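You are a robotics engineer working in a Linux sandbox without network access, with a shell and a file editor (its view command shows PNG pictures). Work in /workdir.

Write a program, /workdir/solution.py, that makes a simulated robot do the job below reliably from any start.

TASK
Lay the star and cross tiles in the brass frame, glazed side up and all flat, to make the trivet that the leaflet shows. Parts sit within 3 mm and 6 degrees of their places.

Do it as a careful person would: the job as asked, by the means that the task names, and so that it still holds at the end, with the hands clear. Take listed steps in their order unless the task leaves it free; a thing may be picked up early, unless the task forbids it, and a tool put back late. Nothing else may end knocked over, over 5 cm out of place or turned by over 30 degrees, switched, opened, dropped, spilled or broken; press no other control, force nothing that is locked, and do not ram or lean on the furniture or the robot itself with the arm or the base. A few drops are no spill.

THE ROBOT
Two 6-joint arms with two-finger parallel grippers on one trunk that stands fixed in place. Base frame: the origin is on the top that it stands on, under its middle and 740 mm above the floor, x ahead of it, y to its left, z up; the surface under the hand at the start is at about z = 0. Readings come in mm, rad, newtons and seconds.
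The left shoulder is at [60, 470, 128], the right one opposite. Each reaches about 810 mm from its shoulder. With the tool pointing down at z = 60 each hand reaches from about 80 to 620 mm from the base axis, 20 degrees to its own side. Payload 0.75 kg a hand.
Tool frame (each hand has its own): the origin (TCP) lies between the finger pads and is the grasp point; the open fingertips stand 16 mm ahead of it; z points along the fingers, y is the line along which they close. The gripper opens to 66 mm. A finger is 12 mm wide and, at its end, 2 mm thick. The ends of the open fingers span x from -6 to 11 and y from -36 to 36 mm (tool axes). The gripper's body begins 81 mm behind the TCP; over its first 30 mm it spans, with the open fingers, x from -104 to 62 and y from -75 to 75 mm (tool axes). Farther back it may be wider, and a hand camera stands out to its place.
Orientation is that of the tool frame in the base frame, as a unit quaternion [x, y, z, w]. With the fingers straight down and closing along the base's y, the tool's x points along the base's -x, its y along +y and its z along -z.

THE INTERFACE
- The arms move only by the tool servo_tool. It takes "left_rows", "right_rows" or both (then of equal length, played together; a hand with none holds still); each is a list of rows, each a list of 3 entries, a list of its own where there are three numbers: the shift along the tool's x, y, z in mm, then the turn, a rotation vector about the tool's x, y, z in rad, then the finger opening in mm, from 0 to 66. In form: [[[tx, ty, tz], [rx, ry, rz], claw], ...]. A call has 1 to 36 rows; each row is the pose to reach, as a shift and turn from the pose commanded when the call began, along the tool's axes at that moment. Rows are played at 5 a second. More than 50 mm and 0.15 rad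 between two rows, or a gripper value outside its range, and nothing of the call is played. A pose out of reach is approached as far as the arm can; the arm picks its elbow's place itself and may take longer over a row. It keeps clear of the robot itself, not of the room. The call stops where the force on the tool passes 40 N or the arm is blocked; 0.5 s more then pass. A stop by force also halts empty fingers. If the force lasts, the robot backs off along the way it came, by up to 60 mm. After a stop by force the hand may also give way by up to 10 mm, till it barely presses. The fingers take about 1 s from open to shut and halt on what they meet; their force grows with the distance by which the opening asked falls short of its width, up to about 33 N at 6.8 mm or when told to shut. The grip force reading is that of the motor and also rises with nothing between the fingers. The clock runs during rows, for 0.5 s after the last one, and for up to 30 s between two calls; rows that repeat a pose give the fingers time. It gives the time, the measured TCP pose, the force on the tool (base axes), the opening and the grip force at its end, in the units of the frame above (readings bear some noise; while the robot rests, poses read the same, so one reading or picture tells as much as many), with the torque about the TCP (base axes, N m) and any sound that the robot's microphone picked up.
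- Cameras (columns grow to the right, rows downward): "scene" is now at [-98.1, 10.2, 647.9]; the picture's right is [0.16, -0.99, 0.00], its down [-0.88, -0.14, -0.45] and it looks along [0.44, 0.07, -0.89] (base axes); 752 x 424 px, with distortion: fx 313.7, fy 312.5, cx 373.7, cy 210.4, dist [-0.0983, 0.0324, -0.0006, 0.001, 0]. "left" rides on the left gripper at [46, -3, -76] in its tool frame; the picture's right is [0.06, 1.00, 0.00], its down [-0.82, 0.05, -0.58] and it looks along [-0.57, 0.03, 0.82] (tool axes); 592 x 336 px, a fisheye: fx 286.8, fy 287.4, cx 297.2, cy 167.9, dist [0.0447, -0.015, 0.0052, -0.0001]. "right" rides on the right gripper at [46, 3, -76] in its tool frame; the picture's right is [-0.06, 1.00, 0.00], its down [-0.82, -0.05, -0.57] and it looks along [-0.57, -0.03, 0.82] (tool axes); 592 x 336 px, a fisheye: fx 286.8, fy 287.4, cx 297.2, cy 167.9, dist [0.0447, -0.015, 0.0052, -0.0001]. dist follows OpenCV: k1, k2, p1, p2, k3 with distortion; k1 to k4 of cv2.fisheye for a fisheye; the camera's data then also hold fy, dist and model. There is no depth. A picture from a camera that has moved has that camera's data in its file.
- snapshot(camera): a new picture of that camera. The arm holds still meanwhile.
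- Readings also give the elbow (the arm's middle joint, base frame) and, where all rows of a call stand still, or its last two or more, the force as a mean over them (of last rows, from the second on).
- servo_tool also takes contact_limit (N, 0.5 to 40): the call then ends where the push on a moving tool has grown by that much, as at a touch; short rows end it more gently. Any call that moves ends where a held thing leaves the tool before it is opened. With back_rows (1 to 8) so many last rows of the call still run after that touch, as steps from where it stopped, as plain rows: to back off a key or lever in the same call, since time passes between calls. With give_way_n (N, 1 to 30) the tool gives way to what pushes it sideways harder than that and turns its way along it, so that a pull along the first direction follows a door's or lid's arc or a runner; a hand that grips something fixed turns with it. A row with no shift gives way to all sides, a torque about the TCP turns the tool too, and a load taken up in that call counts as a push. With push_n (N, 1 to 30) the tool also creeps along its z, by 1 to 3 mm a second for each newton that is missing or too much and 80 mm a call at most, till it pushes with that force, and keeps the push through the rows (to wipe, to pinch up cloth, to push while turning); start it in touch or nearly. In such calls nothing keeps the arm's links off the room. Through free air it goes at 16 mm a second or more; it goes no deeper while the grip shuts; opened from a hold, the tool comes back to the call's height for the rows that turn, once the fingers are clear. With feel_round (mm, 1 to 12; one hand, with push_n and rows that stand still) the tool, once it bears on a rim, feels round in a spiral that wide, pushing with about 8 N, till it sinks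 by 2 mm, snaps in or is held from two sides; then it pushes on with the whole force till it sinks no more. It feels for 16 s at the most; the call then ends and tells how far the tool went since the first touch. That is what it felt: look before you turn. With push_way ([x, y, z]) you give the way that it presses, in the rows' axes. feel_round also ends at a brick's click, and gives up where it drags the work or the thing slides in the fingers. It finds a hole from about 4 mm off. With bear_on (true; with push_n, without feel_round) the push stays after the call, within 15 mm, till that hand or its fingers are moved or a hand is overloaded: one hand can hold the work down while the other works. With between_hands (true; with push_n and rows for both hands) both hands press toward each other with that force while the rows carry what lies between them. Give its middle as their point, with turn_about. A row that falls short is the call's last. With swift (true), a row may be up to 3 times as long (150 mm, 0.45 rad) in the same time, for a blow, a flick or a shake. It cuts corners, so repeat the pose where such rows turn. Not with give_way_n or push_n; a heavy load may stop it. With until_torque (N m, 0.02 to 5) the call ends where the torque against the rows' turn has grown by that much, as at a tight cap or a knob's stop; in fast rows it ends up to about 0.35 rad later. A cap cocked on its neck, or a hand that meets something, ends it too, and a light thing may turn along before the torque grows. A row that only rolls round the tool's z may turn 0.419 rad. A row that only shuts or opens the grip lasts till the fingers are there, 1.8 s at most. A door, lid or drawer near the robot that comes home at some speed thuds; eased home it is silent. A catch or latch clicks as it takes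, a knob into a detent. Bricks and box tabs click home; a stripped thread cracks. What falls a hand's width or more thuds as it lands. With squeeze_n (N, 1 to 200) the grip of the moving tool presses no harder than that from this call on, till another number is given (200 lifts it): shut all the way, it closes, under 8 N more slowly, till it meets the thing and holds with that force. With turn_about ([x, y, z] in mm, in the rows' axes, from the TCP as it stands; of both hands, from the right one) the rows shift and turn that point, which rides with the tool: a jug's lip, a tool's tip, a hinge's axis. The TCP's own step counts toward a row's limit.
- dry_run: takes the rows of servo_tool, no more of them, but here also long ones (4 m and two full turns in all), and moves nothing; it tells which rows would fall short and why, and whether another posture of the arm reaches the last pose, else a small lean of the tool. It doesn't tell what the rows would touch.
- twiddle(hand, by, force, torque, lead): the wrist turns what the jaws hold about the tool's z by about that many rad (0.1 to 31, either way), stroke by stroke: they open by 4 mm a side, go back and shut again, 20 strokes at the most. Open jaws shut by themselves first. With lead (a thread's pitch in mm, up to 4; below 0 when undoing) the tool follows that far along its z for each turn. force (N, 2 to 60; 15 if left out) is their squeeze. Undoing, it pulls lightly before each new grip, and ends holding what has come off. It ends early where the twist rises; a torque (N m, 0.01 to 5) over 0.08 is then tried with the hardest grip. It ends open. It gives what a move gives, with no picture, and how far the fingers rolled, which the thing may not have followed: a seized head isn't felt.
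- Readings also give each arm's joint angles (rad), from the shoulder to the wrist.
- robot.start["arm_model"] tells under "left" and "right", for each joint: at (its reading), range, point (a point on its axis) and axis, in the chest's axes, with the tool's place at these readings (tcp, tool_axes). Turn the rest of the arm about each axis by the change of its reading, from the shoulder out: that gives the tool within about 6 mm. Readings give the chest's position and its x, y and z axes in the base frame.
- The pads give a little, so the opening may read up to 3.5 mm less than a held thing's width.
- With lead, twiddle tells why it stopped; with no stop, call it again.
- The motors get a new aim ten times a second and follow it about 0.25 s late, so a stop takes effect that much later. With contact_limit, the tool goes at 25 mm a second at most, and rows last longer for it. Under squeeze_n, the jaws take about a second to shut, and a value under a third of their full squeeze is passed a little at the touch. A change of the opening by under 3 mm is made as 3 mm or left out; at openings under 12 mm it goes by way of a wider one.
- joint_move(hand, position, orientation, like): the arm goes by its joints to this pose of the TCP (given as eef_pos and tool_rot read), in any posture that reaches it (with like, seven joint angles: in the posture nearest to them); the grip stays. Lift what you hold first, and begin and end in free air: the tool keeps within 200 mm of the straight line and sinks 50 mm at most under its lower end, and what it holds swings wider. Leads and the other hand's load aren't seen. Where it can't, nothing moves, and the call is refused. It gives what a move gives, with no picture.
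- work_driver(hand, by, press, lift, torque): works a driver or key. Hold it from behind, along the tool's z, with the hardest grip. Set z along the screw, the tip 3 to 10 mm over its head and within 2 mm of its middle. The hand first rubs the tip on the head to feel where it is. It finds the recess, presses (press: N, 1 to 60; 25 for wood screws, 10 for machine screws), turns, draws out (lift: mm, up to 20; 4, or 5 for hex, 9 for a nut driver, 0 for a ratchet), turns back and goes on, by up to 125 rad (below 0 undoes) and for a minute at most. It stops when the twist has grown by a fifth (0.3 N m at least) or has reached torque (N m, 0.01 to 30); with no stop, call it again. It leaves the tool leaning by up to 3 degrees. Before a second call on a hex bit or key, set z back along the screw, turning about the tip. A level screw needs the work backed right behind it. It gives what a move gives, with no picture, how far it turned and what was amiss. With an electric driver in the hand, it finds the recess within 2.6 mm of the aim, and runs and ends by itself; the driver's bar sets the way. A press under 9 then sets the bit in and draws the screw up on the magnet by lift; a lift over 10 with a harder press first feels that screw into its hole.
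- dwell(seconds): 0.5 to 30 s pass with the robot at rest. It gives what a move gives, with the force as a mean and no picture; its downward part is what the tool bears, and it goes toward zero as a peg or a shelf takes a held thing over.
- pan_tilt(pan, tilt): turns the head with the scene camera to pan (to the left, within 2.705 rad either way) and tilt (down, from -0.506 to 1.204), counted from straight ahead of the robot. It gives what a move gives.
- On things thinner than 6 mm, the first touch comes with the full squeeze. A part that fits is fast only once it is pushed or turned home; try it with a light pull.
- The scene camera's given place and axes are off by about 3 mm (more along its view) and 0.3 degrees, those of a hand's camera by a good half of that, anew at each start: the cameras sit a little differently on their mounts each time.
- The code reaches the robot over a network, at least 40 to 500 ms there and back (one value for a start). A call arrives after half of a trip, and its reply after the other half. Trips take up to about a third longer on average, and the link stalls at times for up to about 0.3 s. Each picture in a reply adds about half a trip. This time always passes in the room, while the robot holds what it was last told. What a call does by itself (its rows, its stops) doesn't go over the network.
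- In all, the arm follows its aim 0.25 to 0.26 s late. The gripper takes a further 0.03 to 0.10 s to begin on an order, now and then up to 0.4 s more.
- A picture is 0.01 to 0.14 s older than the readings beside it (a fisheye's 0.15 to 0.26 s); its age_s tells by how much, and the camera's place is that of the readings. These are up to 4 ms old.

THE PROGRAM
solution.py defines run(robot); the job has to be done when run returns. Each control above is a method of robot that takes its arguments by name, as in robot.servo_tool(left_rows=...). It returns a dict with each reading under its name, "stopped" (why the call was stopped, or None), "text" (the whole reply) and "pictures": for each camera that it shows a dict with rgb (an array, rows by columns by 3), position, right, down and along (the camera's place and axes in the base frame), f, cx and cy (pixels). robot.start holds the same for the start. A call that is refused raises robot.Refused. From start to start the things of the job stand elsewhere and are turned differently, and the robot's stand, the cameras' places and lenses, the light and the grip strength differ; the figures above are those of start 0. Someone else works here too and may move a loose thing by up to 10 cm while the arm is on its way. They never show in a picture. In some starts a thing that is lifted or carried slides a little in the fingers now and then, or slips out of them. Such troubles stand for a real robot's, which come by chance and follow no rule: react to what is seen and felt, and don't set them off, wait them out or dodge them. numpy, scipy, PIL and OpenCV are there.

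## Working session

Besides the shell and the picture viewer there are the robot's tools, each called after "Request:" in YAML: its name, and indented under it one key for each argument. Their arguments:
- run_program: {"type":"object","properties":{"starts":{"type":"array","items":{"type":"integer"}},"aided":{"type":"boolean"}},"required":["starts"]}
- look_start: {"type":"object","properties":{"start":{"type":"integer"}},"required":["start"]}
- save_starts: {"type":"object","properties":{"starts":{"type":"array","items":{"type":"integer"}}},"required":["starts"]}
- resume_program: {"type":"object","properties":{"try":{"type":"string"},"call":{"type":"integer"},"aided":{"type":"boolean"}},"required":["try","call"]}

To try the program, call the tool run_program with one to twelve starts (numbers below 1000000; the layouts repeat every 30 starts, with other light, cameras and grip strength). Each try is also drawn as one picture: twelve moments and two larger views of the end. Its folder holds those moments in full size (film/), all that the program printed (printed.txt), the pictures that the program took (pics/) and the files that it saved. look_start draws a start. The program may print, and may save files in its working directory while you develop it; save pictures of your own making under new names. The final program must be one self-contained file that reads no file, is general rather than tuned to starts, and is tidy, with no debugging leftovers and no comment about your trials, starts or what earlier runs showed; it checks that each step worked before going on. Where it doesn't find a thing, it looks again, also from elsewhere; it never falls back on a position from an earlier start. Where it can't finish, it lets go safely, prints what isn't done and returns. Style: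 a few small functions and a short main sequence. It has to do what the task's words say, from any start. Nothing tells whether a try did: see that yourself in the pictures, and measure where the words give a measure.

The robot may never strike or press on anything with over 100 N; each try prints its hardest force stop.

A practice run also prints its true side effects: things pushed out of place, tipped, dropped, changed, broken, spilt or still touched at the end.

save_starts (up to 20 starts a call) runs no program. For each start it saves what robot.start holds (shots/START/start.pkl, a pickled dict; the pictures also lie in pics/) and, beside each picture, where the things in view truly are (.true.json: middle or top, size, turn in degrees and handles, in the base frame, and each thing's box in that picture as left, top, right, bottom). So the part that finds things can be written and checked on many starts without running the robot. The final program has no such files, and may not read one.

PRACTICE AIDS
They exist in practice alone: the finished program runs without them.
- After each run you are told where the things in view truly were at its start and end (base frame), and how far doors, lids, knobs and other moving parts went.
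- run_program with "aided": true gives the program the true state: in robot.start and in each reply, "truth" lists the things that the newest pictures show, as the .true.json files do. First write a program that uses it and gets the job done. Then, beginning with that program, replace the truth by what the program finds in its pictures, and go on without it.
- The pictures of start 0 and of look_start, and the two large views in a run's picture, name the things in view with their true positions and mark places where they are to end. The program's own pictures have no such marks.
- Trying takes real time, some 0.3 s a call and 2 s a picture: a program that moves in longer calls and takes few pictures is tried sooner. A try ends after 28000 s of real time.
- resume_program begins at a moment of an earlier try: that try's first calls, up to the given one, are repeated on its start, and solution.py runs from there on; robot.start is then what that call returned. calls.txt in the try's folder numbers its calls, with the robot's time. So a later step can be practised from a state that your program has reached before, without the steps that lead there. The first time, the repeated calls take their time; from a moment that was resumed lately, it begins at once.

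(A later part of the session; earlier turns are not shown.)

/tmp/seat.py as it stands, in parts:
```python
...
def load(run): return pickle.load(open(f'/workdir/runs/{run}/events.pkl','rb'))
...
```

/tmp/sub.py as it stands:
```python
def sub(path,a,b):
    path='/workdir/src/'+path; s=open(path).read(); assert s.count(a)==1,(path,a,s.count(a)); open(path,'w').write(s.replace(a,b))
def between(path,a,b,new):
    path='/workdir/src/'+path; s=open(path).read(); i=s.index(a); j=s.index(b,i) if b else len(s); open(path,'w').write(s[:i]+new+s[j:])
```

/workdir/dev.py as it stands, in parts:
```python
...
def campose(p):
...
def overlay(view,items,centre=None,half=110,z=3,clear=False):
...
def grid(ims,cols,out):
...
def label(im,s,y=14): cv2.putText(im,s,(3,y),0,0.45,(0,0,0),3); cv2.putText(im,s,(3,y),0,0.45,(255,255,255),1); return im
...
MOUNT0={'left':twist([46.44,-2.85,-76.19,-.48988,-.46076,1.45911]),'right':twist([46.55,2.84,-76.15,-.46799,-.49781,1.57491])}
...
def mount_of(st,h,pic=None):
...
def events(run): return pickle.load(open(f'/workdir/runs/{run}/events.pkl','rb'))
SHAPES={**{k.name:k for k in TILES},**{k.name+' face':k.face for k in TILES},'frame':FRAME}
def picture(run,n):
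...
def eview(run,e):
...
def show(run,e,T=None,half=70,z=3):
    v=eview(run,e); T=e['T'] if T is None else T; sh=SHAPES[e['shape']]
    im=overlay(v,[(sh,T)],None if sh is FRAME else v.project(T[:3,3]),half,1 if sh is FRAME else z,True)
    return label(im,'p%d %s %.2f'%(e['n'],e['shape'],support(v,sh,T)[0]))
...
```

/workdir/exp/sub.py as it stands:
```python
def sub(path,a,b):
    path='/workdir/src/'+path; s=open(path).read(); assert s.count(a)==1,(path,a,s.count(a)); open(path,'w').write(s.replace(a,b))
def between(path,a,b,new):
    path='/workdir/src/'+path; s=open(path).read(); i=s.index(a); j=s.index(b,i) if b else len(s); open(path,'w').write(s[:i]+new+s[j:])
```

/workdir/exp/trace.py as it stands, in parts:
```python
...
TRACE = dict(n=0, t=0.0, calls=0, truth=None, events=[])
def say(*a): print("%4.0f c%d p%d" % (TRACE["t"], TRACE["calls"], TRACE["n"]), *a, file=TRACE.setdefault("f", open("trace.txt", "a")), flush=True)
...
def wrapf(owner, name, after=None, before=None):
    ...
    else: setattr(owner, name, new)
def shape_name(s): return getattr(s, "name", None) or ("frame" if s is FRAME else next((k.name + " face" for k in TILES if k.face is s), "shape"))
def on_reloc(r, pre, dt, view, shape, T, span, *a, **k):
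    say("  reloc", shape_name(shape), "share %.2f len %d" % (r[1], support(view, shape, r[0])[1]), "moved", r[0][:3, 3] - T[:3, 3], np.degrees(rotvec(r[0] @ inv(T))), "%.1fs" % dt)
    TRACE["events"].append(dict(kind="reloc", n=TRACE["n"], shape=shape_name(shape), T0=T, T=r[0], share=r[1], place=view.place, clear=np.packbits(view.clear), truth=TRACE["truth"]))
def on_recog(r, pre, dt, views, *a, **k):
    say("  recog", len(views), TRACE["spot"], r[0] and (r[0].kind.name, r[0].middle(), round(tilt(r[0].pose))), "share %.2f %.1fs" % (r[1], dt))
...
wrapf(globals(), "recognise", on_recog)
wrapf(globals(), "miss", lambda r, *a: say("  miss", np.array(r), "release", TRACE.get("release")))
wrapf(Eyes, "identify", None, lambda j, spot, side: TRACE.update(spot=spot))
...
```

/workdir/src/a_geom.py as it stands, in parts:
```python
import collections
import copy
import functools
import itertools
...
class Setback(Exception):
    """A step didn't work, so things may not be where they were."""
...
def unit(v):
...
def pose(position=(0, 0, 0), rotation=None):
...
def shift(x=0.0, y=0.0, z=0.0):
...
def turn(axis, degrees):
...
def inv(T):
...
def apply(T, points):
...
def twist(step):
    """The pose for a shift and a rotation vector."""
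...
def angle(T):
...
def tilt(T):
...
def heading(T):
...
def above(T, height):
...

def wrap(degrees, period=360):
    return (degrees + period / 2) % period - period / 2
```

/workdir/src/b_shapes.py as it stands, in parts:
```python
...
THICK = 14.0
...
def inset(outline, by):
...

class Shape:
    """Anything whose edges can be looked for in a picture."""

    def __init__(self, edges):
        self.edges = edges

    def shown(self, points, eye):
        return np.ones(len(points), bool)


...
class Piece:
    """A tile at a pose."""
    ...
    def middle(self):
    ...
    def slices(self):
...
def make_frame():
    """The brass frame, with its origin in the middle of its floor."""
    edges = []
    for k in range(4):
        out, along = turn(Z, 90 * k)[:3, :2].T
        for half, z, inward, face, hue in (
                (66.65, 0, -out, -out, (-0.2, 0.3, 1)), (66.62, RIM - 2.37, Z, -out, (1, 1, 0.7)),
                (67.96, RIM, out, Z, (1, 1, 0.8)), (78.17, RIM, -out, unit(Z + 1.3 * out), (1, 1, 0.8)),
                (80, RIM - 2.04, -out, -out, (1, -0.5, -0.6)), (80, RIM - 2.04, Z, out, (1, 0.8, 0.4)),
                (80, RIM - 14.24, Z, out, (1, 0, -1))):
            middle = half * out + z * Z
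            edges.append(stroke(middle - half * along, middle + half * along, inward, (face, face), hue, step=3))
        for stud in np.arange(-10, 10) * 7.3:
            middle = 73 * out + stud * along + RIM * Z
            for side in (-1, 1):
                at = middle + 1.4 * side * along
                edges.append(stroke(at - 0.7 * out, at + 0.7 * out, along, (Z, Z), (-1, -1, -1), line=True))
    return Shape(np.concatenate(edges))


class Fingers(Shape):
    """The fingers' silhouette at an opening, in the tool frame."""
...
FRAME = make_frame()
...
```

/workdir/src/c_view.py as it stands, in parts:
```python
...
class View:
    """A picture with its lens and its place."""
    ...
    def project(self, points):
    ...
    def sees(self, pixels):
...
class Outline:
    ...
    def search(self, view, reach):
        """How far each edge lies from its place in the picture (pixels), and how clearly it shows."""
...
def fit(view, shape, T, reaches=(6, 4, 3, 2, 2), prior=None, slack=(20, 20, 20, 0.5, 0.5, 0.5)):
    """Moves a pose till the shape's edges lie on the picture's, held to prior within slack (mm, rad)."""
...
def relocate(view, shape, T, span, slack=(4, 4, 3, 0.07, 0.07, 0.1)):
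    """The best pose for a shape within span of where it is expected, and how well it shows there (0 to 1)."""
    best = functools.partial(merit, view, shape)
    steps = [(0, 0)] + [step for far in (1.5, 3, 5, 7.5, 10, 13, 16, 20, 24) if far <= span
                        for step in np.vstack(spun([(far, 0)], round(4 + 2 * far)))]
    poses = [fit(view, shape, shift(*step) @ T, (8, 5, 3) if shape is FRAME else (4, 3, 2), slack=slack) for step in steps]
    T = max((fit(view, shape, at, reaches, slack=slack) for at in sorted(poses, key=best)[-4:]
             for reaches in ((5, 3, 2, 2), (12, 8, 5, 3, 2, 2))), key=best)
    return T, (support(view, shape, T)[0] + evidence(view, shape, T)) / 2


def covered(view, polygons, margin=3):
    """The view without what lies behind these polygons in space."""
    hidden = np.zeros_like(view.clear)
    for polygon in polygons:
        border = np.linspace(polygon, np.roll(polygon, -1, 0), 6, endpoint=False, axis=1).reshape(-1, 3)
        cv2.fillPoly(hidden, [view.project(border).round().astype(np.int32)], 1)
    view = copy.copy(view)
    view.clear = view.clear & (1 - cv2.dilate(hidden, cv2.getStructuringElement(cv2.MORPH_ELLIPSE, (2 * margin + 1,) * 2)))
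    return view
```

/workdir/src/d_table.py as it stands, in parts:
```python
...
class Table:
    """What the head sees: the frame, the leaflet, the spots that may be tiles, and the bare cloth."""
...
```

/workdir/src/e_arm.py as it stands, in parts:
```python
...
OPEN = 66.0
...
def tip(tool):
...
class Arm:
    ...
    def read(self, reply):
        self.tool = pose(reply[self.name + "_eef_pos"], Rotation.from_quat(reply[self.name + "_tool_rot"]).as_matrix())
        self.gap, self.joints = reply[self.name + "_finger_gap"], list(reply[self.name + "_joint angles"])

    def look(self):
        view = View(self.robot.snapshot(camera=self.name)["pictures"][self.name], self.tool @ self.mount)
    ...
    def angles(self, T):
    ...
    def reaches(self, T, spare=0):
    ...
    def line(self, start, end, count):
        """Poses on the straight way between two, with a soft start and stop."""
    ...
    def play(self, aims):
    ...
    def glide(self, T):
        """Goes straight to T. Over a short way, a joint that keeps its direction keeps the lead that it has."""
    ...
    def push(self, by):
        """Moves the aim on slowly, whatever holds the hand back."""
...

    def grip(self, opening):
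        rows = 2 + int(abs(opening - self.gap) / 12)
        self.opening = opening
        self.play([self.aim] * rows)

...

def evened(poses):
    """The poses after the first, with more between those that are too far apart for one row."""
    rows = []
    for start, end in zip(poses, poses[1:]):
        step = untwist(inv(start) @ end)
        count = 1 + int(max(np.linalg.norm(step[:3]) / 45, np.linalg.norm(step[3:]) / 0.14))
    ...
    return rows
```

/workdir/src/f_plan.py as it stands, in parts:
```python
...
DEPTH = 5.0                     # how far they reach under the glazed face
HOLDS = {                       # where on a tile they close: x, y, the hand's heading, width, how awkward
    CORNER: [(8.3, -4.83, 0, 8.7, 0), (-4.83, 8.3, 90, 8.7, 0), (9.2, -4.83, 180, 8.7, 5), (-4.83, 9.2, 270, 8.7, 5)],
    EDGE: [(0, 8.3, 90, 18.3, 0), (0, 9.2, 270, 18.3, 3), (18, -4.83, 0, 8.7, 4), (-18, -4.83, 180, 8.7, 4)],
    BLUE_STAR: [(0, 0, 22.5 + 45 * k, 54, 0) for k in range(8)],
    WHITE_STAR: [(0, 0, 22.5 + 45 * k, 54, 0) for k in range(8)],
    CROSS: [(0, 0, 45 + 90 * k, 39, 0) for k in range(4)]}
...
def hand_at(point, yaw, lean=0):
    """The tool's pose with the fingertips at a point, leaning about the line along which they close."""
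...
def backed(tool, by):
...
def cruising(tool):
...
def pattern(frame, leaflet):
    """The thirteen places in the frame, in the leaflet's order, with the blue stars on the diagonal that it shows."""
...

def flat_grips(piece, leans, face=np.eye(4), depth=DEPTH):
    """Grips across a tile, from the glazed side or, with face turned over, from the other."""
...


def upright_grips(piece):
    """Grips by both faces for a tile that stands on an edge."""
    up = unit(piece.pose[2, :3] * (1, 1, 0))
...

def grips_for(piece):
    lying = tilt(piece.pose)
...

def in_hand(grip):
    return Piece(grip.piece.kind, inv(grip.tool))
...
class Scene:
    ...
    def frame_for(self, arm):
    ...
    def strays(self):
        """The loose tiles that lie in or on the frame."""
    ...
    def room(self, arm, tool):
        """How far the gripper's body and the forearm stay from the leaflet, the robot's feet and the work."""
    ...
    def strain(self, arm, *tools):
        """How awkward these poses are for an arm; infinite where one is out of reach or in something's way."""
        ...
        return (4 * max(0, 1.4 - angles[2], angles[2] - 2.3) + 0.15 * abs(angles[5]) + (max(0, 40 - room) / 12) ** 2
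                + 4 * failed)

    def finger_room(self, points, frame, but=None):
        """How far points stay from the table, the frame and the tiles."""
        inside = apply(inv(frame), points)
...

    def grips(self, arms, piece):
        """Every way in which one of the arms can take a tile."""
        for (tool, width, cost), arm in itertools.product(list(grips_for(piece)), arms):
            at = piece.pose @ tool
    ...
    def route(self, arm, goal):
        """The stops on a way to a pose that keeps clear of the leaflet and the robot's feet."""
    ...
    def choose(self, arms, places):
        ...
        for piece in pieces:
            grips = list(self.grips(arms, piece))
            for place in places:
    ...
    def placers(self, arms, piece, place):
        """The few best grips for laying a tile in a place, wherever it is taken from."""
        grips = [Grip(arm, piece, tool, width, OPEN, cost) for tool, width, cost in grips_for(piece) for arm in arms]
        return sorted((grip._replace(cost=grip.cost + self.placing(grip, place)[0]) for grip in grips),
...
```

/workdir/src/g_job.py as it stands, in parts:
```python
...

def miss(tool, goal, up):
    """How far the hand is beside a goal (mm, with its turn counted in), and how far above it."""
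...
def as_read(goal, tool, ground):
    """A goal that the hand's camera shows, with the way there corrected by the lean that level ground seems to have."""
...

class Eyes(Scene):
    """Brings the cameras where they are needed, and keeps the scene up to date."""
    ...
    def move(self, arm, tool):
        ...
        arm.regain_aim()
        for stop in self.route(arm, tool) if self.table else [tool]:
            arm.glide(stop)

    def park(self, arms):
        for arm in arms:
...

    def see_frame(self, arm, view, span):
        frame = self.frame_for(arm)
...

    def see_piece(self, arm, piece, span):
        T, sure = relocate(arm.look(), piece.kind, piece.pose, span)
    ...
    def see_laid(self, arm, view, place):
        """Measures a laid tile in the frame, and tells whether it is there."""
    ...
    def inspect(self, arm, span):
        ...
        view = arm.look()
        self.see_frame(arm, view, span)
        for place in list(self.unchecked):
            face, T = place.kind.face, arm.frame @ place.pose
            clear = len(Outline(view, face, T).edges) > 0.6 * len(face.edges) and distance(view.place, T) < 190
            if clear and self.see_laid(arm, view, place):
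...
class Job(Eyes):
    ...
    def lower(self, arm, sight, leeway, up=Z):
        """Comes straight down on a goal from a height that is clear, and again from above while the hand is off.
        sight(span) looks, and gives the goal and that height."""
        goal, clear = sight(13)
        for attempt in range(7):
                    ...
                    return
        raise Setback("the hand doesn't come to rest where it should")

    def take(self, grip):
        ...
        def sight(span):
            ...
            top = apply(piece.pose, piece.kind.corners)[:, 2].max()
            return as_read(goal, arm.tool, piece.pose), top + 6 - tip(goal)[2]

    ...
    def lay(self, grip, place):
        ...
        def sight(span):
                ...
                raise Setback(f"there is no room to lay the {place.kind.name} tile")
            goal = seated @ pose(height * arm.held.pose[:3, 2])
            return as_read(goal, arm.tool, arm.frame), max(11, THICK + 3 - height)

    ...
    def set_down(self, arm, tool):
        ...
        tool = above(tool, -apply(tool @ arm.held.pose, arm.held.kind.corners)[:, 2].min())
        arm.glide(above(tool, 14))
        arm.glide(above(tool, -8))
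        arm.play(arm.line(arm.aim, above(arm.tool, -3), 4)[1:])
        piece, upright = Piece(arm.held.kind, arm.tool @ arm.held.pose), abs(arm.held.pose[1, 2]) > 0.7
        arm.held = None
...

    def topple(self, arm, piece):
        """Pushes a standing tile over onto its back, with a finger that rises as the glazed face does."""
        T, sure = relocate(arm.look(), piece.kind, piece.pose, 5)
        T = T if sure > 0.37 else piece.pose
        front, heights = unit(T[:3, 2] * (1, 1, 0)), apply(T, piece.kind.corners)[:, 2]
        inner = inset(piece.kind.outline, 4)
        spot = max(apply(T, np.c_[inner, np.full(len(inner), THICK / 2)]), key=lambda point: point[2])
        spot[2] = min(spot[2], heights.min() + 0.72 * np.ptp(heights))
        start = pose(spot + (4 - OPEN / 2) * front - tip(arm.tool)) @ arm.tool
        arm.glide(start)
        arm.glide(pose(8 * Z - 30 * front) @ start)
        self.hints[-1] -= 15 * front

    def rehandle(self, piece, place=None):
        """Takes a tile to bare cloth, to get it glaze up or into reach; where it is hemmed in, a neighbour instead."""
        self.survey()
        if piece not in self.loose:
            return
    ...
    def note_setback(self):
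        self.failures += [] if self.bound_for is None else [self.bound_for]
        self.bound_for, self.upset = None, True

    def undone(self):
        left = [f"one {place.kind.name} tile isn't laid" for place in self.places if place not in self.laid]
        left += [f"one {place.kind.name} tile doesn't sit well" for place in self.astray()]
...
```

```bash
cd /workdir && cat /tmp/t9.py; cat > /tmp/nb.py <<'E'
exec(open('dev.py').read())
run='014_start19'
E=events(run)
e=[e for e in E if e['kind']=='recog' and e['n']==107][0]
piece=Piece(CORNER,e['T']); print(piece.middle(),tilt(piece.pose),heading(piece.pose),piece.pose[:3,2])
class R: pass
r=R(); r.start=pickle.load(open('shots/19/start.pkl','rb'))
job=Job(r)
p=picture(run,106); job.table=Table(View(p)); job.frame=job.table.frame; job.places=pattern(job.frame,job.table.leaflet)
job.loose=[piece]
arm=job.arms[0]
for tool,w,c in flat_grips(piece,(0,-16,16,-24,24,-32,32,-40,40,-48,48)):
    at=piece.pose@tool
    if job.room(arm,at)>0 : print('%.0f'%heading(tool@DOWN),'lean %.0f'%(180-tilt(tool)),'vert %.0f'%(180-tilt(at)),arm.reaches(at,SPARE),arm.angles(at),'room %.0f %.0f'%(job.room(arm,at),job.room(arm,cruising(backed(at,25)))),'strain %.1f'%job.strain(arm,at,cruising(backed(at,25))),'c %.1f'%c)
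E
python3 /tmp/nb.py
```

```text
exec(open('/workdir/dev.py').read())
class R: pass
for st in (1,3,7,8,11,15,19,22,26,29):
    D=pickle.load(open(f'/workdir/runs/007_start{st}/log.pkl','rb'))
    pic=[e for e in D['log'] if e['kind']=='snap' and e['hand']=='scene'][0]['r']['pictures']['scene']
    r=R(); r.start=pickle.load(open(f'/workdir/shots/{st}/start.pkl','rb'))
    j=Job(r); j.table=Table(View(pic)); j.frame=j.table.frame; j.places=pattern(j.frame,j.table.leaflet)
    truth=[x for x in alltruth(st) if x['name'] in KIND]
    j.loose=[Piece(KIND[x['name']],truepose(x)) for x in truth]
    spots=GRID[::12,::12].reshape(-1,2); room=j.table.room_at(spots)
    print(st,'spots',[(int((room>n)[spots[:,1]*s>0].sum())) for n in (36,50,58) for s in (1,-1)],'min grips',sorted((len(list(j.grips(j.arms,p))),p.kind.name) for p in j.loose)[:2],'views',sum(j.viewpoint(j.arms,p.middle(),70,*s)[0] is None for p in j.loose for s in SIDES))
[192.52 428.47   3.21] 33.86654931547249 128.81214828894497 [-0.56 -0.04  0.83]
0 lean 40 vert 33 True [-0.9  -0.17  2.68  0.47  1.09  2.65] room 6 16 strain inf c 11.1
0 lean 48 vert 38 True [-0.86 -0.05  2.6   0.43  1.17  2.68] room 6 21 strain inf c 16.0
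180 lean 40 vert 33 True [-0.89 -0.14  2.66  0.47  1.08 -0.49] room 3 21 strain inf c 16.1
```

```bash
cd /workdir && cat > /tmp/a.py <<'E'
exec(open('dev.py').read())
for run,n,h in (('015_start29',54,'left'),('016_start29',70,'right')):
    e=[e for e in events('014_start29') if e['kind']=='reloc' and e['n']==n][0]
    d=json.load(open(f'runs/014_start29/pics/000_{h}.json')); d['rgb']=cv2.imread(f'runs/014_start29/pics/000_{h}.png')[:,:,::-1]; M=mount_of(0,h,d)
    f=sorted(glob.glob(f'runs/{run}/pics/*.png'))[-8]
    p=json.load(open(f[:-4]+'.json')); p['rgb']=cv2.imread(f)[:,:,::-1]
    tool=campose(p)@inv(MOUNT0[h]); v=covered(View(p,tool@M),[apply(tool,q) for q in Fingers(66).hulls],3)
    T,s=relocate(v,CORNER,e['T'],10)
    print(apply(e['T'],CORNER.middle),apply(T,CORNER.middle),s,'tip',tip(tool),tilt(T),T[:3,2])
    inner=inset(CORNER.outline,4)
    print(apply(T,np.c_[inner,np.full(len(inner),7)]))
E
python3 /tmp/a.py
```

```text
[376.67 457.54  16.72] [375.45 458.38  18.54] 0.6657260737114659 tip [391.7  478.39  24.14] 90.75697160226888 [-0.03 -1.   -0.01]
[[387.27 451.2    7.17]
 [386.7  450.98  24.8 ]
 [386.06 451.01  24.11]
 [386.58 451.21   7.82]
 [370.29 451.66   7.3 ]
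 [369.64 451.69   6.62]]
[ 492.75 -381.16   15.45] [ 492.49 -380.81   14.04] 0.566529741874888 tip [ 483.4  -361.89   20.49] 93.21179515708609 [ 0.01 -1.   -0.06]
[[ 481.13 -387.27    1.81]
 [ 498.76 -387.07    2.12]
 [ 498.09 -387.12    2.78]
 [ 481.78 -387.3     2.49]
 [ 481.51 -388.22   18.77]
 [ 480.83 -388.26   19.42]]
```

```bash
cd /workdir
cp -r src /tmp/src_014 && cat > /tmp/e1.py <<'E'
exec(open('/workdir/exp/sub.py').read())
# ---- shapes
sub('b_shapes.py','''class Shape:
    """Anything whose edges can be looked for in a picture."""

    def __init__(self, edges):
        self.edges = edges
''','''def moved(edges, T):
    edges = edges.copy()
    edges["point"] = apply(T, edges["point"])
    for name in ("along", "inward", "faces"):
        edges[name] = edges[name] @ T[:3, :3].T
    return edges


class Shape:
    """Anything whose edges can be looked for in a picture, within so many pixels at each stage of a rough fit."""

    def __init__(self, edges, reaches=(4, 3, 2)):
        self.edges, self.reaches = edges, reaches
''')
sub('b_shapes.py','''    """The brass frame, with its origin in the middle of its floor."""''','''    """The edges of the brass frame, with its origin in the middle of its floor."""''')
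sub('b_shapes.py','''    return Shape(np.concatenate(edges))
''','''    return np.concatenate(edges)
''')
sub('c_view.py','''(8, 5, 3) if shape is FRAME else (4, 3, 2), slack=slack)''','''shape.reaches, slack=slack)''')
sub('c_view.py','''def covered(view, polygons, margin=3):''','''def trivet(view, frame, laid, trusted):
    """The shape of the frame as far as its tiles leave it in sight, with the faces of the trusted ones."""
    bare = covered(view, [apply(frame, cut) for piece in laid for cut in piece.slices()])
    rim = FRAME[bare.sees(bare.project(apply(frame, FRAME["point"])))]
    return Shape(np.concatenate([rim] + [moved(piece.kind.face.edges[::3], piece.pose) for piece in trusted]), (8, 5, 3))


def covered(view, polygons, margin=3):''')
# ---- arm
sub('e_arm.py','''        self.gap, self.joints = reply[self.name + "_finger_gap"], list(reply[self.name + "_joint angles"])
''','''        self.gap, self.joints = reply[self.name + "_finger_gap"], list(reply[self.name + "_joint angles"])
        self.lift = reply[self.name + "_ft_force"][2]
''')
between('e_arm.py','''    def grip(self, opening):''','''def evened''','''    def touch_down(self):
        """Sinks in small steps till what the hand holds bears on something."""
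        free = self.lift
        for _ in range(6):
            self.push(-3 * Z)
            if self.lift > free + 6:
                return

    def grip(self, opening):
        rows = 2 + int(abs(opening - self.gap) / 12)
        self.opening = opening
        self.play([self.aim] * rows)

    def regain_aim(self):
        """After a stop the robot's aim isn't known; a move by the joints sets it, where there is room for one."""
        here, quaternion = self.tool, Rotation.from_matrix(self.tool[:3, :3]).as_quat().tolist()
        if not self.sure:
            with contextlib.suppress(self.robot.Refused):
                self.read(self.robot.joint_move(hand=self.name, position=here[:3, 3].tolist(), orientation=quaternion,
                                                like=self.joints))
                self.aim, self.sure = here, True


''')
sub('a_geom.py','import copy\n','import contextlib\nimport copy\n')
# ---- plan
between('f_plan.py','def flat_grips','def upright_grips','''def flat_grips(piece, leans, rolls=(0,), face=np.eye(4), depth=DEPTH):
    """Grips across a tile, from the glazed side or, with face turned over, from the other."""
    for (x, y, yaw, width, cost), lean, roll in itertools.product(HOLDS[piece.kind], leans, rolls):
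        hand = turn(X, roll) @ hand_at((0, 0, 0), 0, lean) @ shift(z=depth / 2 + abs(roll) / 12)
        if roll == 0 or width < 10:
            yield (shift(x, y) @ turn(Z, yaw) @ face @ shift(z=(THICK - depth) / 2) @ hand, width,
                   cost + (lean / (12 if piece.kind.folds == 1 else 6)) ** 2 + abs(roll) / 2)


''')
between('f_plan.py','def grips_for','def in_hand','''def grips_for(piece, rough):
    """The grips for a tile as it lies; rough ones will do for moving it, but not for laying it."""
    lying = tilt(piece.pose)
    if lying < 50 and rough:
        return flat_grips(piece, range(-48, 49, 8), (0, -12, 12, -24, 24) if lying > 15 else (0,))
    if lying < 50:
        return flat_grips(piece, range(-24, 25, 8))
    if lying < 130:
        return upright_grips(piece)
    return flat_grips(piece, (-42, -33, 33, 42), face=turn(X, 180), depth=9)


''')
sub('f_plan.py','''    def grips(self, arms, piece):
        """Every way in which one of the arms can take a tile."""
        for (tool, width, cost), arm in itertools.product(list(grips_for(piece)), arms):''','''    def grips(self, arms, piece, rough=True):
        """Every way in which one of the arms can take a tile."""
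        for (tool, width, cost), arm in itertools.product(grips_for(piece, rough), arms):''')
sub('f_plan.py','grips = list(self.grips(arms, piece))','grips = list(self.grips(arms, piece, rough=False))')
sub('f_plan.py','for tool, width, cost in grips_for(piece) for arm in arms]','for tool, width, cost in grips_for(piece, False) for arm in arms]')
sub('f_plan.py','+ 4 * failed)','+ 6 * failed)')
sub('f_plan.py','"""How far points stay from the table, the frame and the tiles."""','"""How far points stay from the frame and the tiles."""')
# ---- job
between('g_job.py','def miss(','class Eyes','''class Target:
    """A goal for a hand that comes down on it, kept in sight of the hand's camera.

    The hand leans a little, unknown to its readings, so the goal seems to drift as it nears; that is allowed for."""

    def __init__(self, arm, sight, up):
        self.arm, self.sight, self.up = arm, sight, up
        self.goal, self.clear = sight(13)
        self.here, self.seen = tip(arm.tool), tip(self.goal)
        self.sunk, self.drift = 4.0, np.zeros(3)

    def renew(self, span):
        goal, self.clear = self.sight(span)
        here, seen = tip(self.arm.tool), tip(goal)
        sunk, drift = (self.here - here) @ self.up, np.cross(self.up, np.cross(seen - self.seen, self.up))
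        if sunk > 5 and np.linalg.norm(drift) < 1 + 0.14 * sunk:
            self.sunk, self.drift = self.sunk + sunk, self.drift + drift
        self.here, self.seen = here, seen
        self.goal = pose(self.drift / self.sunk * ((here - seen) @ self.up)) @ goal

    def miss(self):
        """How far the hand is beside the goal (mm, with its turn counted in), and how far above it."""
        off = tip(self.arm.tool) - tip(self.goal)
        return max(np.linalg.norm(np.cross(off, self.up)), angle(inv(self.goal) @ self.arm.tool) / 2), off @ self.up


''')
sub('g_job.py','''        for stop in self.route(arm, tool) if self.table else [tool]:
            arm.glide(stop)
''','''        for stop in self.route(arm, tool) if self.table else [tool]:
            arm.glide(stop)
            arm.regain_aim()
''')
between('g_job.py','    def see_frame','    def see_piece','''    def see_frame(self, arm, view, span, doubtful=()):
        """Measures the frame, also by the tiles in it that aren't in doubt."""
        frame = self.frame_for(arm)
        hiding = self.strays() + ([Piece(arm.held.kind, arm.tool @ arm.held.pose)] if arm.held else [])
        view = covered(view, [cut for piece in hiding for cut in piece.slices()])
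        shape = trivet(view, frame, self.laid.values(), [self.laid[place] for place in self.laid if place not in doubtful])
        arm.frame, sure = relocate(view, shape, frame, 24 if arm.frame is None else span)
        if sure < 0.4:
            arm.frame = None
            raise Setback("the frame isn't where it was")

''')
sub('g_job.py','''        self.see_frame(arm, view, span)
        for place in list(self.unchecked):''','''        self.see_frame(arm, view, span, self.unchecked)
        for place in list(self.unchecked):''')
between('g_job.py','        goal, clear = sight(13)','        raise Setback("the hand doesn','''        target = Target(arm, sight, up)
        for attempt in range(7):
            for extra in (14, 0):
                arm.glide(pose((target.clear + extra) * up) @ target.goal)
                target.renew(5)
            beside, over = target.miss()
            if beside < leeway + attempt / 6:
                arm.glide(pose(-over * up) @ arm.tool)
                target.renew(3)
                beside, over = target.miss()
                if beside < leeway + 0.4 + attempt / 6 and abs(over) < 1.3 + attempt / 6:
                    return
''')
sub('g_job.py','return as_read(goal, arm.tool, piece.pose), top + 6 - tip(goal)[2]','return goal, top + 6 - tip(goal)[2]')
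sub('g_job.py','''            goal = seated @ pose(height * arm.held.pose[:3, 2])
            return as_read(goal, arm.tool, arm.frame), max(11, THICK + 3 - height)''','''            return seated @ pose(height * arm.held.pose[:3, 2]), max(11, THICK + 3 - height)''')
sub('g_job.py','''            self.see_frame(arm, view, span)
            self.see_laid(arm, view, place)
            goal = pose(apply(arm.frame @ piece.pose, spot) + 2 * Z - tip(tool)) @ tool
            return as_read(goal, arm.tool, arm.frame), 11''','''            self.see_frame(arm, view, span, [place])
            self.see_laid(arm, view, place)
            return pose(apply(arm.frame @ piece.pose, spot) + 2 * Z - tip(tool)) @ tool, 11''')
sub('g_job.py','''        arm.glide(above(tool, 14))
        arm.glide(above(tool, -8))
        arm.play(arm.line(arm.aim, above(arm.tool, -3), 4)[1:])
''','''        arm.glide(above(tool, 8))
        arm.touch_down()
''')
between('g_job.py','    def topple','    def rehandle','''    def topple(self, arm, piece):
        """Pushes a standing tile over onto its back, with a finger that rises as the glazed face does."""
        inner = np.c_[inset(piece.kind.outline, 4), np.full(len(piece.kind.outline), THICK / 2)]
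        inner = np.linspace(inner, np.roll(inner, -1, 0), 12).reshape(-1, 3)
        for ahead in (14, 3):
            T, sure = relocate(arm.look(), piece.kind, piece.pose, 5)
            piece.pose = T if sure > 0.37 else piece.pose
            front, heights = unit(piece.pose[:3, 2] * (1, 1, 0)), apply(piece.pose, piece.kind.corners)[:, 2]
            best = np.r_[piece.middle()[:2], heights.min() + max(15, 0.52 * np.ptp(heights))]
            spot = min(apply(piece.pose, inner), key=lambda point: np.linalg.norm((point - best) * (1, 1, 10)))
            start = pose(spot + (ahead - OPEN / 2) * front - tip(arm.tool)) @ arm.tool
            arm.glide(start)
        for on in (16, 30):
            arm.glide(pose(6 * Z - on * front) @ start)
        self.hints[-1] -= 15 * front

''')
sub('g_job.py','''        self.bound_for, self.upset = None, True
''','''        self.bound_for, self.upset = None, True
        for arm in self.arms:
            arm.frame = None
''')
E
python3 /tmp/e1.py && grep -n "levelling\|FRAME" src/*.py exp/trace.py dev.py | cut -c1-150
```

```text
src/a_geom.py:85:def levelling(T):
src/b_shapes.py:214:FRAME = make_frame()
src/c_view.py:145:    rim = FRAME[bare.sees(bare.project(apply(frame, FRAME["point"])))]
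exp/trace.py:32:def shape_name(s): return getattr(s, "name", None) or ("frame" if s is FRAME else next((k.name + " face" for k in TILES if k.face is s
dev.py:61:SHAPES={**{k.name:k for k in TILES},**{k.name+' face':k.face for k in TILES},'frame':FRAME}
dev.py:70:    im=overlay(v,[(sh,T)],None if sh is FRAME else v.project(T[:3,3]),half,1 if sh is FRAME else z,True)
```

```bash
cd /workdir && cat > /tmp/e2.py <<'E'
exec(open('/workdir/exp/sub.py').read())
between('a_geom.py','def levelling','def wrap','')
p='/workdir/exp/trace.py'; s=open(p).read()
s=s.replace('''("frame" if s is FRAME else next((k.name + " face" for k in TILES if k.face is s), "shape"))''','''next((k.name + " face" for k in TILES if k.face is s), "frame")''')
s=s.replace('''clear=np.packbits(view.clear), truth=TRACE["truth"]))
def on_recog''','''clear=np.packbits(view.clear), truth=TRACE["truth"], trivet=TRACE.get("trivet")))
def on_recog''')
s=s.replace('''wrapf(globals(), "miss", lambda r, *a: say("  miss", np.array(r), "release", TRACE.get("release")))''','''wrapf(Target, "miss", lambda r, p, dt, t: say("  miss", np.array(r), "release", TRACE.get("release"), "drift", 100 * t.drift / t.sunk))
wrapf(globals(), "trivet", None, lambda v, f, laid, trusted: TRACE.update(trivet=[[(q.kind.name, q.pose) for q in L] for L in (laid, trusted)]))''')
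open(p,'w').write(s)
p='/workdir/dev.py'; s=open(p).read()
s=s.replace("'frame':FRAME}","'frame':Shape(FRAME,(8,5,3))}")
s=s.replace('''sh=SHAPES[e['shape']]
    im=overlay(v,[(sh,T)],None if sh is FRAME else v.project(T[:3,3]),half,1 if sh is FRAME else z,True)''','''sh=eshape(v,e); fr=e['shape']=='frame'
    im=overlay(v,[(sh,T)],None if fr else v.project(T[:3,3]),half,1 if fr else z,True)''')
s+='''def eshape(v,e):
    if e['shape']=='frame' and e.get('trivet'): return trivet(v,e['T0'],*[[Piece(SHAPES[k],T) for k,T in L] for L in e['trivet']])
    return SHAPES[e['shape']]
'''
open(p,'w').write(s)
E
python3 /tmp/e2.py; cat > /tmp/fr.py <<'E'
exec(open('/workdir/dev.py').read())
out=[]
for st in map(int,sys.argv[1:]):
    run=f'014_start{st}';E=[e for e in events(run) if e['kind']=='reloc']
    L=open(f'runs/{run}/trace.txt').read().split('\n')
    s=[l for l in L if 'SURVEY' in l][0]; hf,hl=map(float,re.findall(r' h(\S+) t',s))
    places=pattern(turn(Z,hf),turn(Z,hl)); laid={}; k=-1; gap={}; M={}; lay=None; prev=None
    files=[f for f in sorted(glob.glob(f'runs/{run}/pics/*.png'),key=lambda p:int(os.path.basename(p).split('_')[0])) if not os.path.basename(f).startswith('000')]
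    g=66
    for l in L:
        m=re.search(r'grip \S+ gap (\S+)',l)
        if m: g=float(m[1]); lay=lay if 'grip 0' in l else None
        m=re.search(r'seat (\d+) True \[([^\]]*)\] \[([^\]]*)\]',l)
        if m:
            P=places[int(m[1])]; laid[P]=Piece(P.kind,P.pose@twist(np.r_[np.array(m[2].split(),float),np.radians(np.array(m[3].split(),float))]))
        if ' LAY ' in l: lay=int(l.split('LAY')[1].split()[0]); prev=None; seq=[]; out.append((st,lay,seq))
        if 'SETBACK' in l: lay=None
        if ' reloc ' in l:
            k+=1; e=E[k]
            if e['shape']=='frame' and lay is not None:
                h=files[e['n']-1].split('_')[-1][:-4]
                if h not in M:
                    d=json.load(open(f'runs/{run}/pics/000_{h}.json')); d['rgb']=cv2.imread(f'runs/{run}/pics/000_{h}.png')[:,:,::-1]; M[h]=mount_of(0,h,d)
                tool=e['place']@inv(M[h]); v=covered(View(picture(run,e['n']),e['place']),[apply(tool,q) for q in Fingers(g).hulls])
                held=E[k-1]; v=covered(v,Piece(SHAPES[held['shape']],held['T']).slices())
                T0=e['T0'] if prev is None else prev
                t=time.time(); sh=trivet(v,T0,laid.values(),laid.values()); T,sure=relocate(v,sh,T0,13 if prev is None else 5); prev=T
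                p=places[lay].pose[:3,3]
                seq.append((e['n'],tip(tool),apply(e['T'],p),apply(T,p),e['share'],sure,time.time()-t))
pickle.dump(out,open(f'/tmp/fr_{sys.argv[1]}.pkl','wb'))
E
export OMP_NUM_THREADS=1 OPENBLAS_NUM_THREADS=1; (python3 /tmp/fr.py 6 2 4 7 8 & python3 /tmp/fr.py 13 11 15 22 26; wait); cat > /tmp/fr2.py <<'E'
import pickle,numpy as np
np.set_printoptions(precision=2,suppress=True,linewidth=200)
O=pickle.load(open('/tmp/fr_6.pkl','rb'))+pickle.load(open('/tmp/fr_13.pkl','rb'))
R=[]
for st,lay,seq in O:
    if len(seq)<4: continue
    h=np.array([s[1] for s in seq]);A=np.c_[np.ones(len(h)),h[:,2]]
    res=[]
    for c in (2,3):
        P=np.array([s[c] for s in seq]); r=P-A@np.linalg.lstsq(A,P,rcond=None)[0]; res.append(np.abs(r).max(0))
    d=np.abs(np.array([s[2]-s[3] for s in seq])).max(0)
    R.append((st,lay,*res,d,min(s[4] for s in seq),min(s[5] for s in seq),max(s[6] for s in seq)))
for c in (2,3): print(np.percentile([r[c] for r in R],[50,90,100],axis=0).tolist())
print('sure',np.percentile([r[5] for r in R],[0,10,50]),np.percentile([r[6] for r in R],[0,10,50]),'time',max(r[7] for r in R))
for r in R:
    if max(r[2].max(),r[3].max(),r[4].max())>0.8 or r[6]<.55: print(r[0],r[1],*r[2:5],'%.2f %.2f'%r[5:7])
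E
python3 /tmp/fr2.py
```

```text
[[0.16253200703540926, 0.1645213902481757, 0.1786353984162039], [0.3908140039660055, 0.3108390213067523, 0.47115025369303687], [7.859580384065453, 6.272667010070691, 1.8387298280409095]]
[[0.14739647641619058, 0.14920031834807368, 0.18502064984529998], [0.33430608332901673, 0.30029937804082124, 0.4286030464088195], [0.6620368506223713, 1.3287427051013232, 3.141286018192922]]
sure [0.41 0.51 0.69] [0.39 0.49 0.62] time 1.5929715633392334
6 3 [0.3  0.4  0.58] [0.3 0.4 0.6] [0.04 0.07 0.42] 0.49 0.48
6 2 [0.62 0.71 0.82] [0.66 0.8  3.14] [0.15 0.84 4.74] 0.67 0.44
6 6 [0.29 0.33 0.24] [0.34 0.29 0.23] [0.36 0.12 0.16] 0.46 0.48
6 5 [7.86 3.66 0.67] [0.49 0.24 0.73] [22.08  3.84  0.89] 0.53 0.82
2 3 [0.14 0.07 0.1 ] [0.15 0.08 0.05] [0.01 0.01 0.09] 0.53 0.54
2 6 [0.13 0.08 0.21] [0.2  0.07 0.21] [0.42 0.04 0.11] 0.49 0.49
2 10 [0.21 0.06 0.12] [0.27 0.04 0.13] [1.04 0.9  0.94] 0.70 0.49
2 12 [0.13 0.26 0.21] [0.13 0.2  0.23] [0.15 0.14 0.11] 0.83 0.50
4 4 [1.55 6.27 0.69] [0.25 0.27 0.59] [1.75 7.22 0.43] 0.52 0.66
4 10 [0.14 0.33 0.15] [0.06 0.33 0.22] [0.75 0.32 0.4 ] 0.74 0.53
4 12 [0.12 0.24 0.13] [0.05 0.23 0.19] [0.44 0.4  0.79] 0.86 0.48
7 3 [0.13 0.12 0.37] [0.14 0.13 0.42] [0.03 0.04 0.17] 0.48 0.49
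7 2 [0.21 0.12 0.29] [0.21 0.14 0.29] [0.1  0.05 0.13] 0.51 0.53
7 6 [0.1  0.17 0.17] [0.02 0.14 0.18] [0.13 0.05 0.14] 0.50 0.50
7 7 [0.04 0.01 0.08] [0.03 0.01 0.07] [0.03 0.07 0.05] 0.55 0.55
7 5 [0.45 0.55 1.84] [0.   0.07 0.09] [0.84 0.9  3.76] 0.56 0.71
7 10 [0.13 0.21 0.05] [0.19 0.2  0.06] [0.74 0.31 1.72] 0.78 0.61
7 11 [0.1  0.07 0.15] [0.13 0.06 0.08] [0.45 0.12 1.29] 0.72 0.59
7 12 [0.21 0.12 0.22] [0.33 0.36 0.53] [0.8  1.11 1.1 ] 0.84 0.50
8 6 [0.18 0.18 0.14] [0.13 0.18 0.12] [0.45 0.01 0.11] 0.51 0.50
8 10 [0.1  0.08 0.08] [0.13 0.07 0.15] [0.36 0.04 0.15] 0.79 0.49
8 12 [0.32 0.2  0.04] [0.15 0.11 0.04] [0.53 1.1  0.57] 0.75 0.47
13 1 [0.23 0.28 0.52] [0.24 0.26 0.53] [0.04 0.02 0.12] 0.47 0.48
13 6 [0.39 1.55 0.18] [0.22 1.33 0.2 ] [0.21 2.32 0.17] 0.44 0.43
13 4 [0.55 0.08 0.14] [0.16 0.2  0.22] [1.12 0.33 0.18] 0.54 0.54
13 10 [0.17 0.14 0.15] [0.19 0.35 0.49] [0.91 1.11 1.65] 0.65 0.51
13 11 [0.18 0.22 0.28] [0.18 0.24 0.3 ] [0.06 0.03 0.21] 0.82 0.53
11 6 [0.2  0.23 0.2 ] [0.22 0.22 0.17] [0.26 0.02 0.12] 0.51 0.52
11 7 [0.11 0.05 0.23] [0.11 0.05 0.23] [0.01 0.06 0.05] 0.54 0.55
11 9 [0.05 0.03 0.14] [0.14 0.09 0.72] [0.22 0.06 1.14] 0.75 0.63
11 10 [1.24 0.28 0.86] [0.18 0.22 0.3 ] [1.17 0.38 0.9 ] 0.69 0.59
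11 12 [0.09 0.19 0.24] [0.11 0.14 0.18] [0.48 0.32 0.16] 0.86 0.51
15 3 [0.25 0.25 0.33] [0.25 0.26 0.37] [0.01 0.01 0.07] 0.44 0.44
15 2 [0.08 0.1  0.04] [0.08 0.1  0.08] [0.02 0.01 0.06] 0.50 0.50
15 1 [0.13 0.22 0.32] [0.12 0.23 0.27] [0.05 0.06 0.15] 0.48 0.48
15 4 [0.11 0.23 0.25] [0.13 0.19 0.24] [0.6  0.08 0.11] 0.54 0.54
15 11 [0.17 0.31 0.21] [0.21 0.31 0.2 ] [0.07 0.11 0.92] 0.72 0.61
15 10 [0.19 0.15 0.06] [0.12 0.16 0.07] [0.16 0.11 0.14] 0.80 0.51
15 12 [0.18 0.14 0.02] [0.19 0.2  0.01] [0.07 0.13 0.11] 0.83 0.53
22 1 [0.51 0.29 1.22] [0.52 0.29 1.24] [0.01 0.01 0.07] 0.75 0.75
22 2 [0.21 0.08 0.11] [0.2  0.11 0.13] [0.06 0.05 0.1 ] 0.50 0.52
22 4 [0.05 0.05 0.16] [0.07 0.05 0.14] [0.39 0.05 0.12] 0.55 0.53
22 10 [0.09 0.11 0.13] [0.12 0.08 0.04] [0.76 0.16 2.02] 0.75 0.51
22 11 [0.19 0.15 0.11] [0.28 0.16 0.28] [0.34 0.02 1.25] 0.62 0.49
22 12 [0.07 0.01 0.19] [0.09 0.04 0.22] [0.18 0.07 0.16] 0.79 0.53
26 2 [0.38 0.23 0.16] [0.38 0.22 0.13] [0.01 0.01 0.03] 0.48 0.48
26 1 [0.38 0.8  0.83] [0.37 0.82 0.81] [0.14 0.14 0.5 ] 0.63 0.60
26 6 [0.18 0.13 0.14] [0.08 0.12 0.11] [0.5  0.09 0.11] 0.57 0.52
26 4 [0.37 0.17 0.19] [0.28 0.2  0.23] [0.6  0.12 0.1 ] 0.51 0.45
26 7 [1.   0.2  0.32] [0.17 0.23 0.32] [2.23 0.22 0.15] 0.41 0.39
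26 10 [0.07 0.15 0.16] [0.16 0.1  0.06] [0.74 0.13 0.76] 0.77 0.43
```

```bash
cd /workdir && sed -i 's/seq.append((e\[.n.\],tip(tool)/seq.append((e["n"],tip(tool)/; s/time.time()-t))/time.time()-t,dict(run=run,n=e["n"],place=v.place,clear=np.packbits(v.clear),T0=T0,T=T,shape="frame",trivet=[[(q.kind.name,q.pose) for q in laid.values()]]*2)))/' /tmp/fr.py && export OMP_NUM_THREADS=1 OPENBLAS_NUM_THREADS=1; (python3 /tmp/fr.py 6 2 4 7 8 & python3 /tmp/fr.py 13 11 15 22 26; wait); cat > /tmp/a.py <<'E'
exec(open('dev.py').read())
O=pickle.load(open('/tmp/fr_6.pkl','rb'))+pickle.load(open('/tmp/fr_13.pkl','rb'))
ims=[]
for st,lay,k in ((2,12,-1),(22,10,-1),(6,2,-1),(13,6,1),(26,7,-1),(15,3,-1)):
    seq=[o for o in O if o[:2]==(st,lay)][0][2]; e=seq[k][-1]
    print(st,lay,[(s[3].round(1).tolist(),round(s[5],2)) for s in seq][:6])
    v=eview(e['run'],e); ims.append(label(overlay(v,[(eshape(v,e),e['T'])],None,0,2,False)[:400,150:1050],f'{st} {lay}'))
grid(ims,2,'v/a.png')
E
python3 /tmp/a.py
```

```text
2 12 [([257.4, -27.8, 16.5], np.float64(0.59)), ([258.1, -27.9, 16.5], np.float64(0.56)), ([258.7, -28.1, 16.9], np.float64(0.53)), ([258.1, -28.0, 16.9], np.float64(0.55)), ([258.8, -27.8, 16.5], np.float64(0.53)), ([259.3, -27.8, 16.7], np.float64(0.5))]
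22 10 [([261.2, 29.6, 18.7], np.float64(0.6)), ([263.4, 30.9, 18.1], np.float64(0.53)), ([264.1, 31.5, 17.8], np.float64(0.51)), ([265.1, 32.3, 17.5], np.float64(0.53))]
6 2 [([326.1, 11.7, 22.5], np.float64(0.44)), ([322.0, 10.9, 16.5], np.float64(0.79)), ([320.9, 10.6, 15.9], np.float64(0.8)), ([319.9, 10.4, 15.9], np.float64(0.8)), ([322.8, 12.0, 15.2], np.float64(0.81)), ([320.5, 10.5, 15.6], np.float64(0.78))]
13 6 [([270.7, 30.3, 17.2], np.float64(0.78)), ([271.2, 30.0, 17.4], np.float64(0.54)), ([271.6, 30.0, 17.6], np.float64(0.43)), ([271.0, 30.1, 17.5], np.float64(0.54)), ([271.8, 32.3, 17.6], np.float64(0.51)), ([271.2, 30.3, 17.4], np.float64(0.53))]
26 7 [([189.9, 39.9, 15.2], np.float64(0.72)), ([192.1, 40.2, 16.0], np.float64(0.6)), ([193.2, 40.1, 15.8], np.float64(0.49)), ([194.1, 40.2, 15.9], np.float64(0.42)), ([191.8, 39.9, 15.5], np.float64(0.64)), ([193.2, 39.9, 15.6], np.float64(0.46))]
15 3 [([173.6, 58.8, 14.8], np.float64(0.81)), ([173.3, 58.5, 14.7], np.float64(0.7)), ([173.2, 58.5, 14.8], np.float64(0.59)), ([173.1, 57.8, 14.2], np.float64(0.45)), ([173.5, 58.6, 14.2], np.float64(0.65)), ([172.9, 58.3, 14.5], np.float64(0.59))]
```

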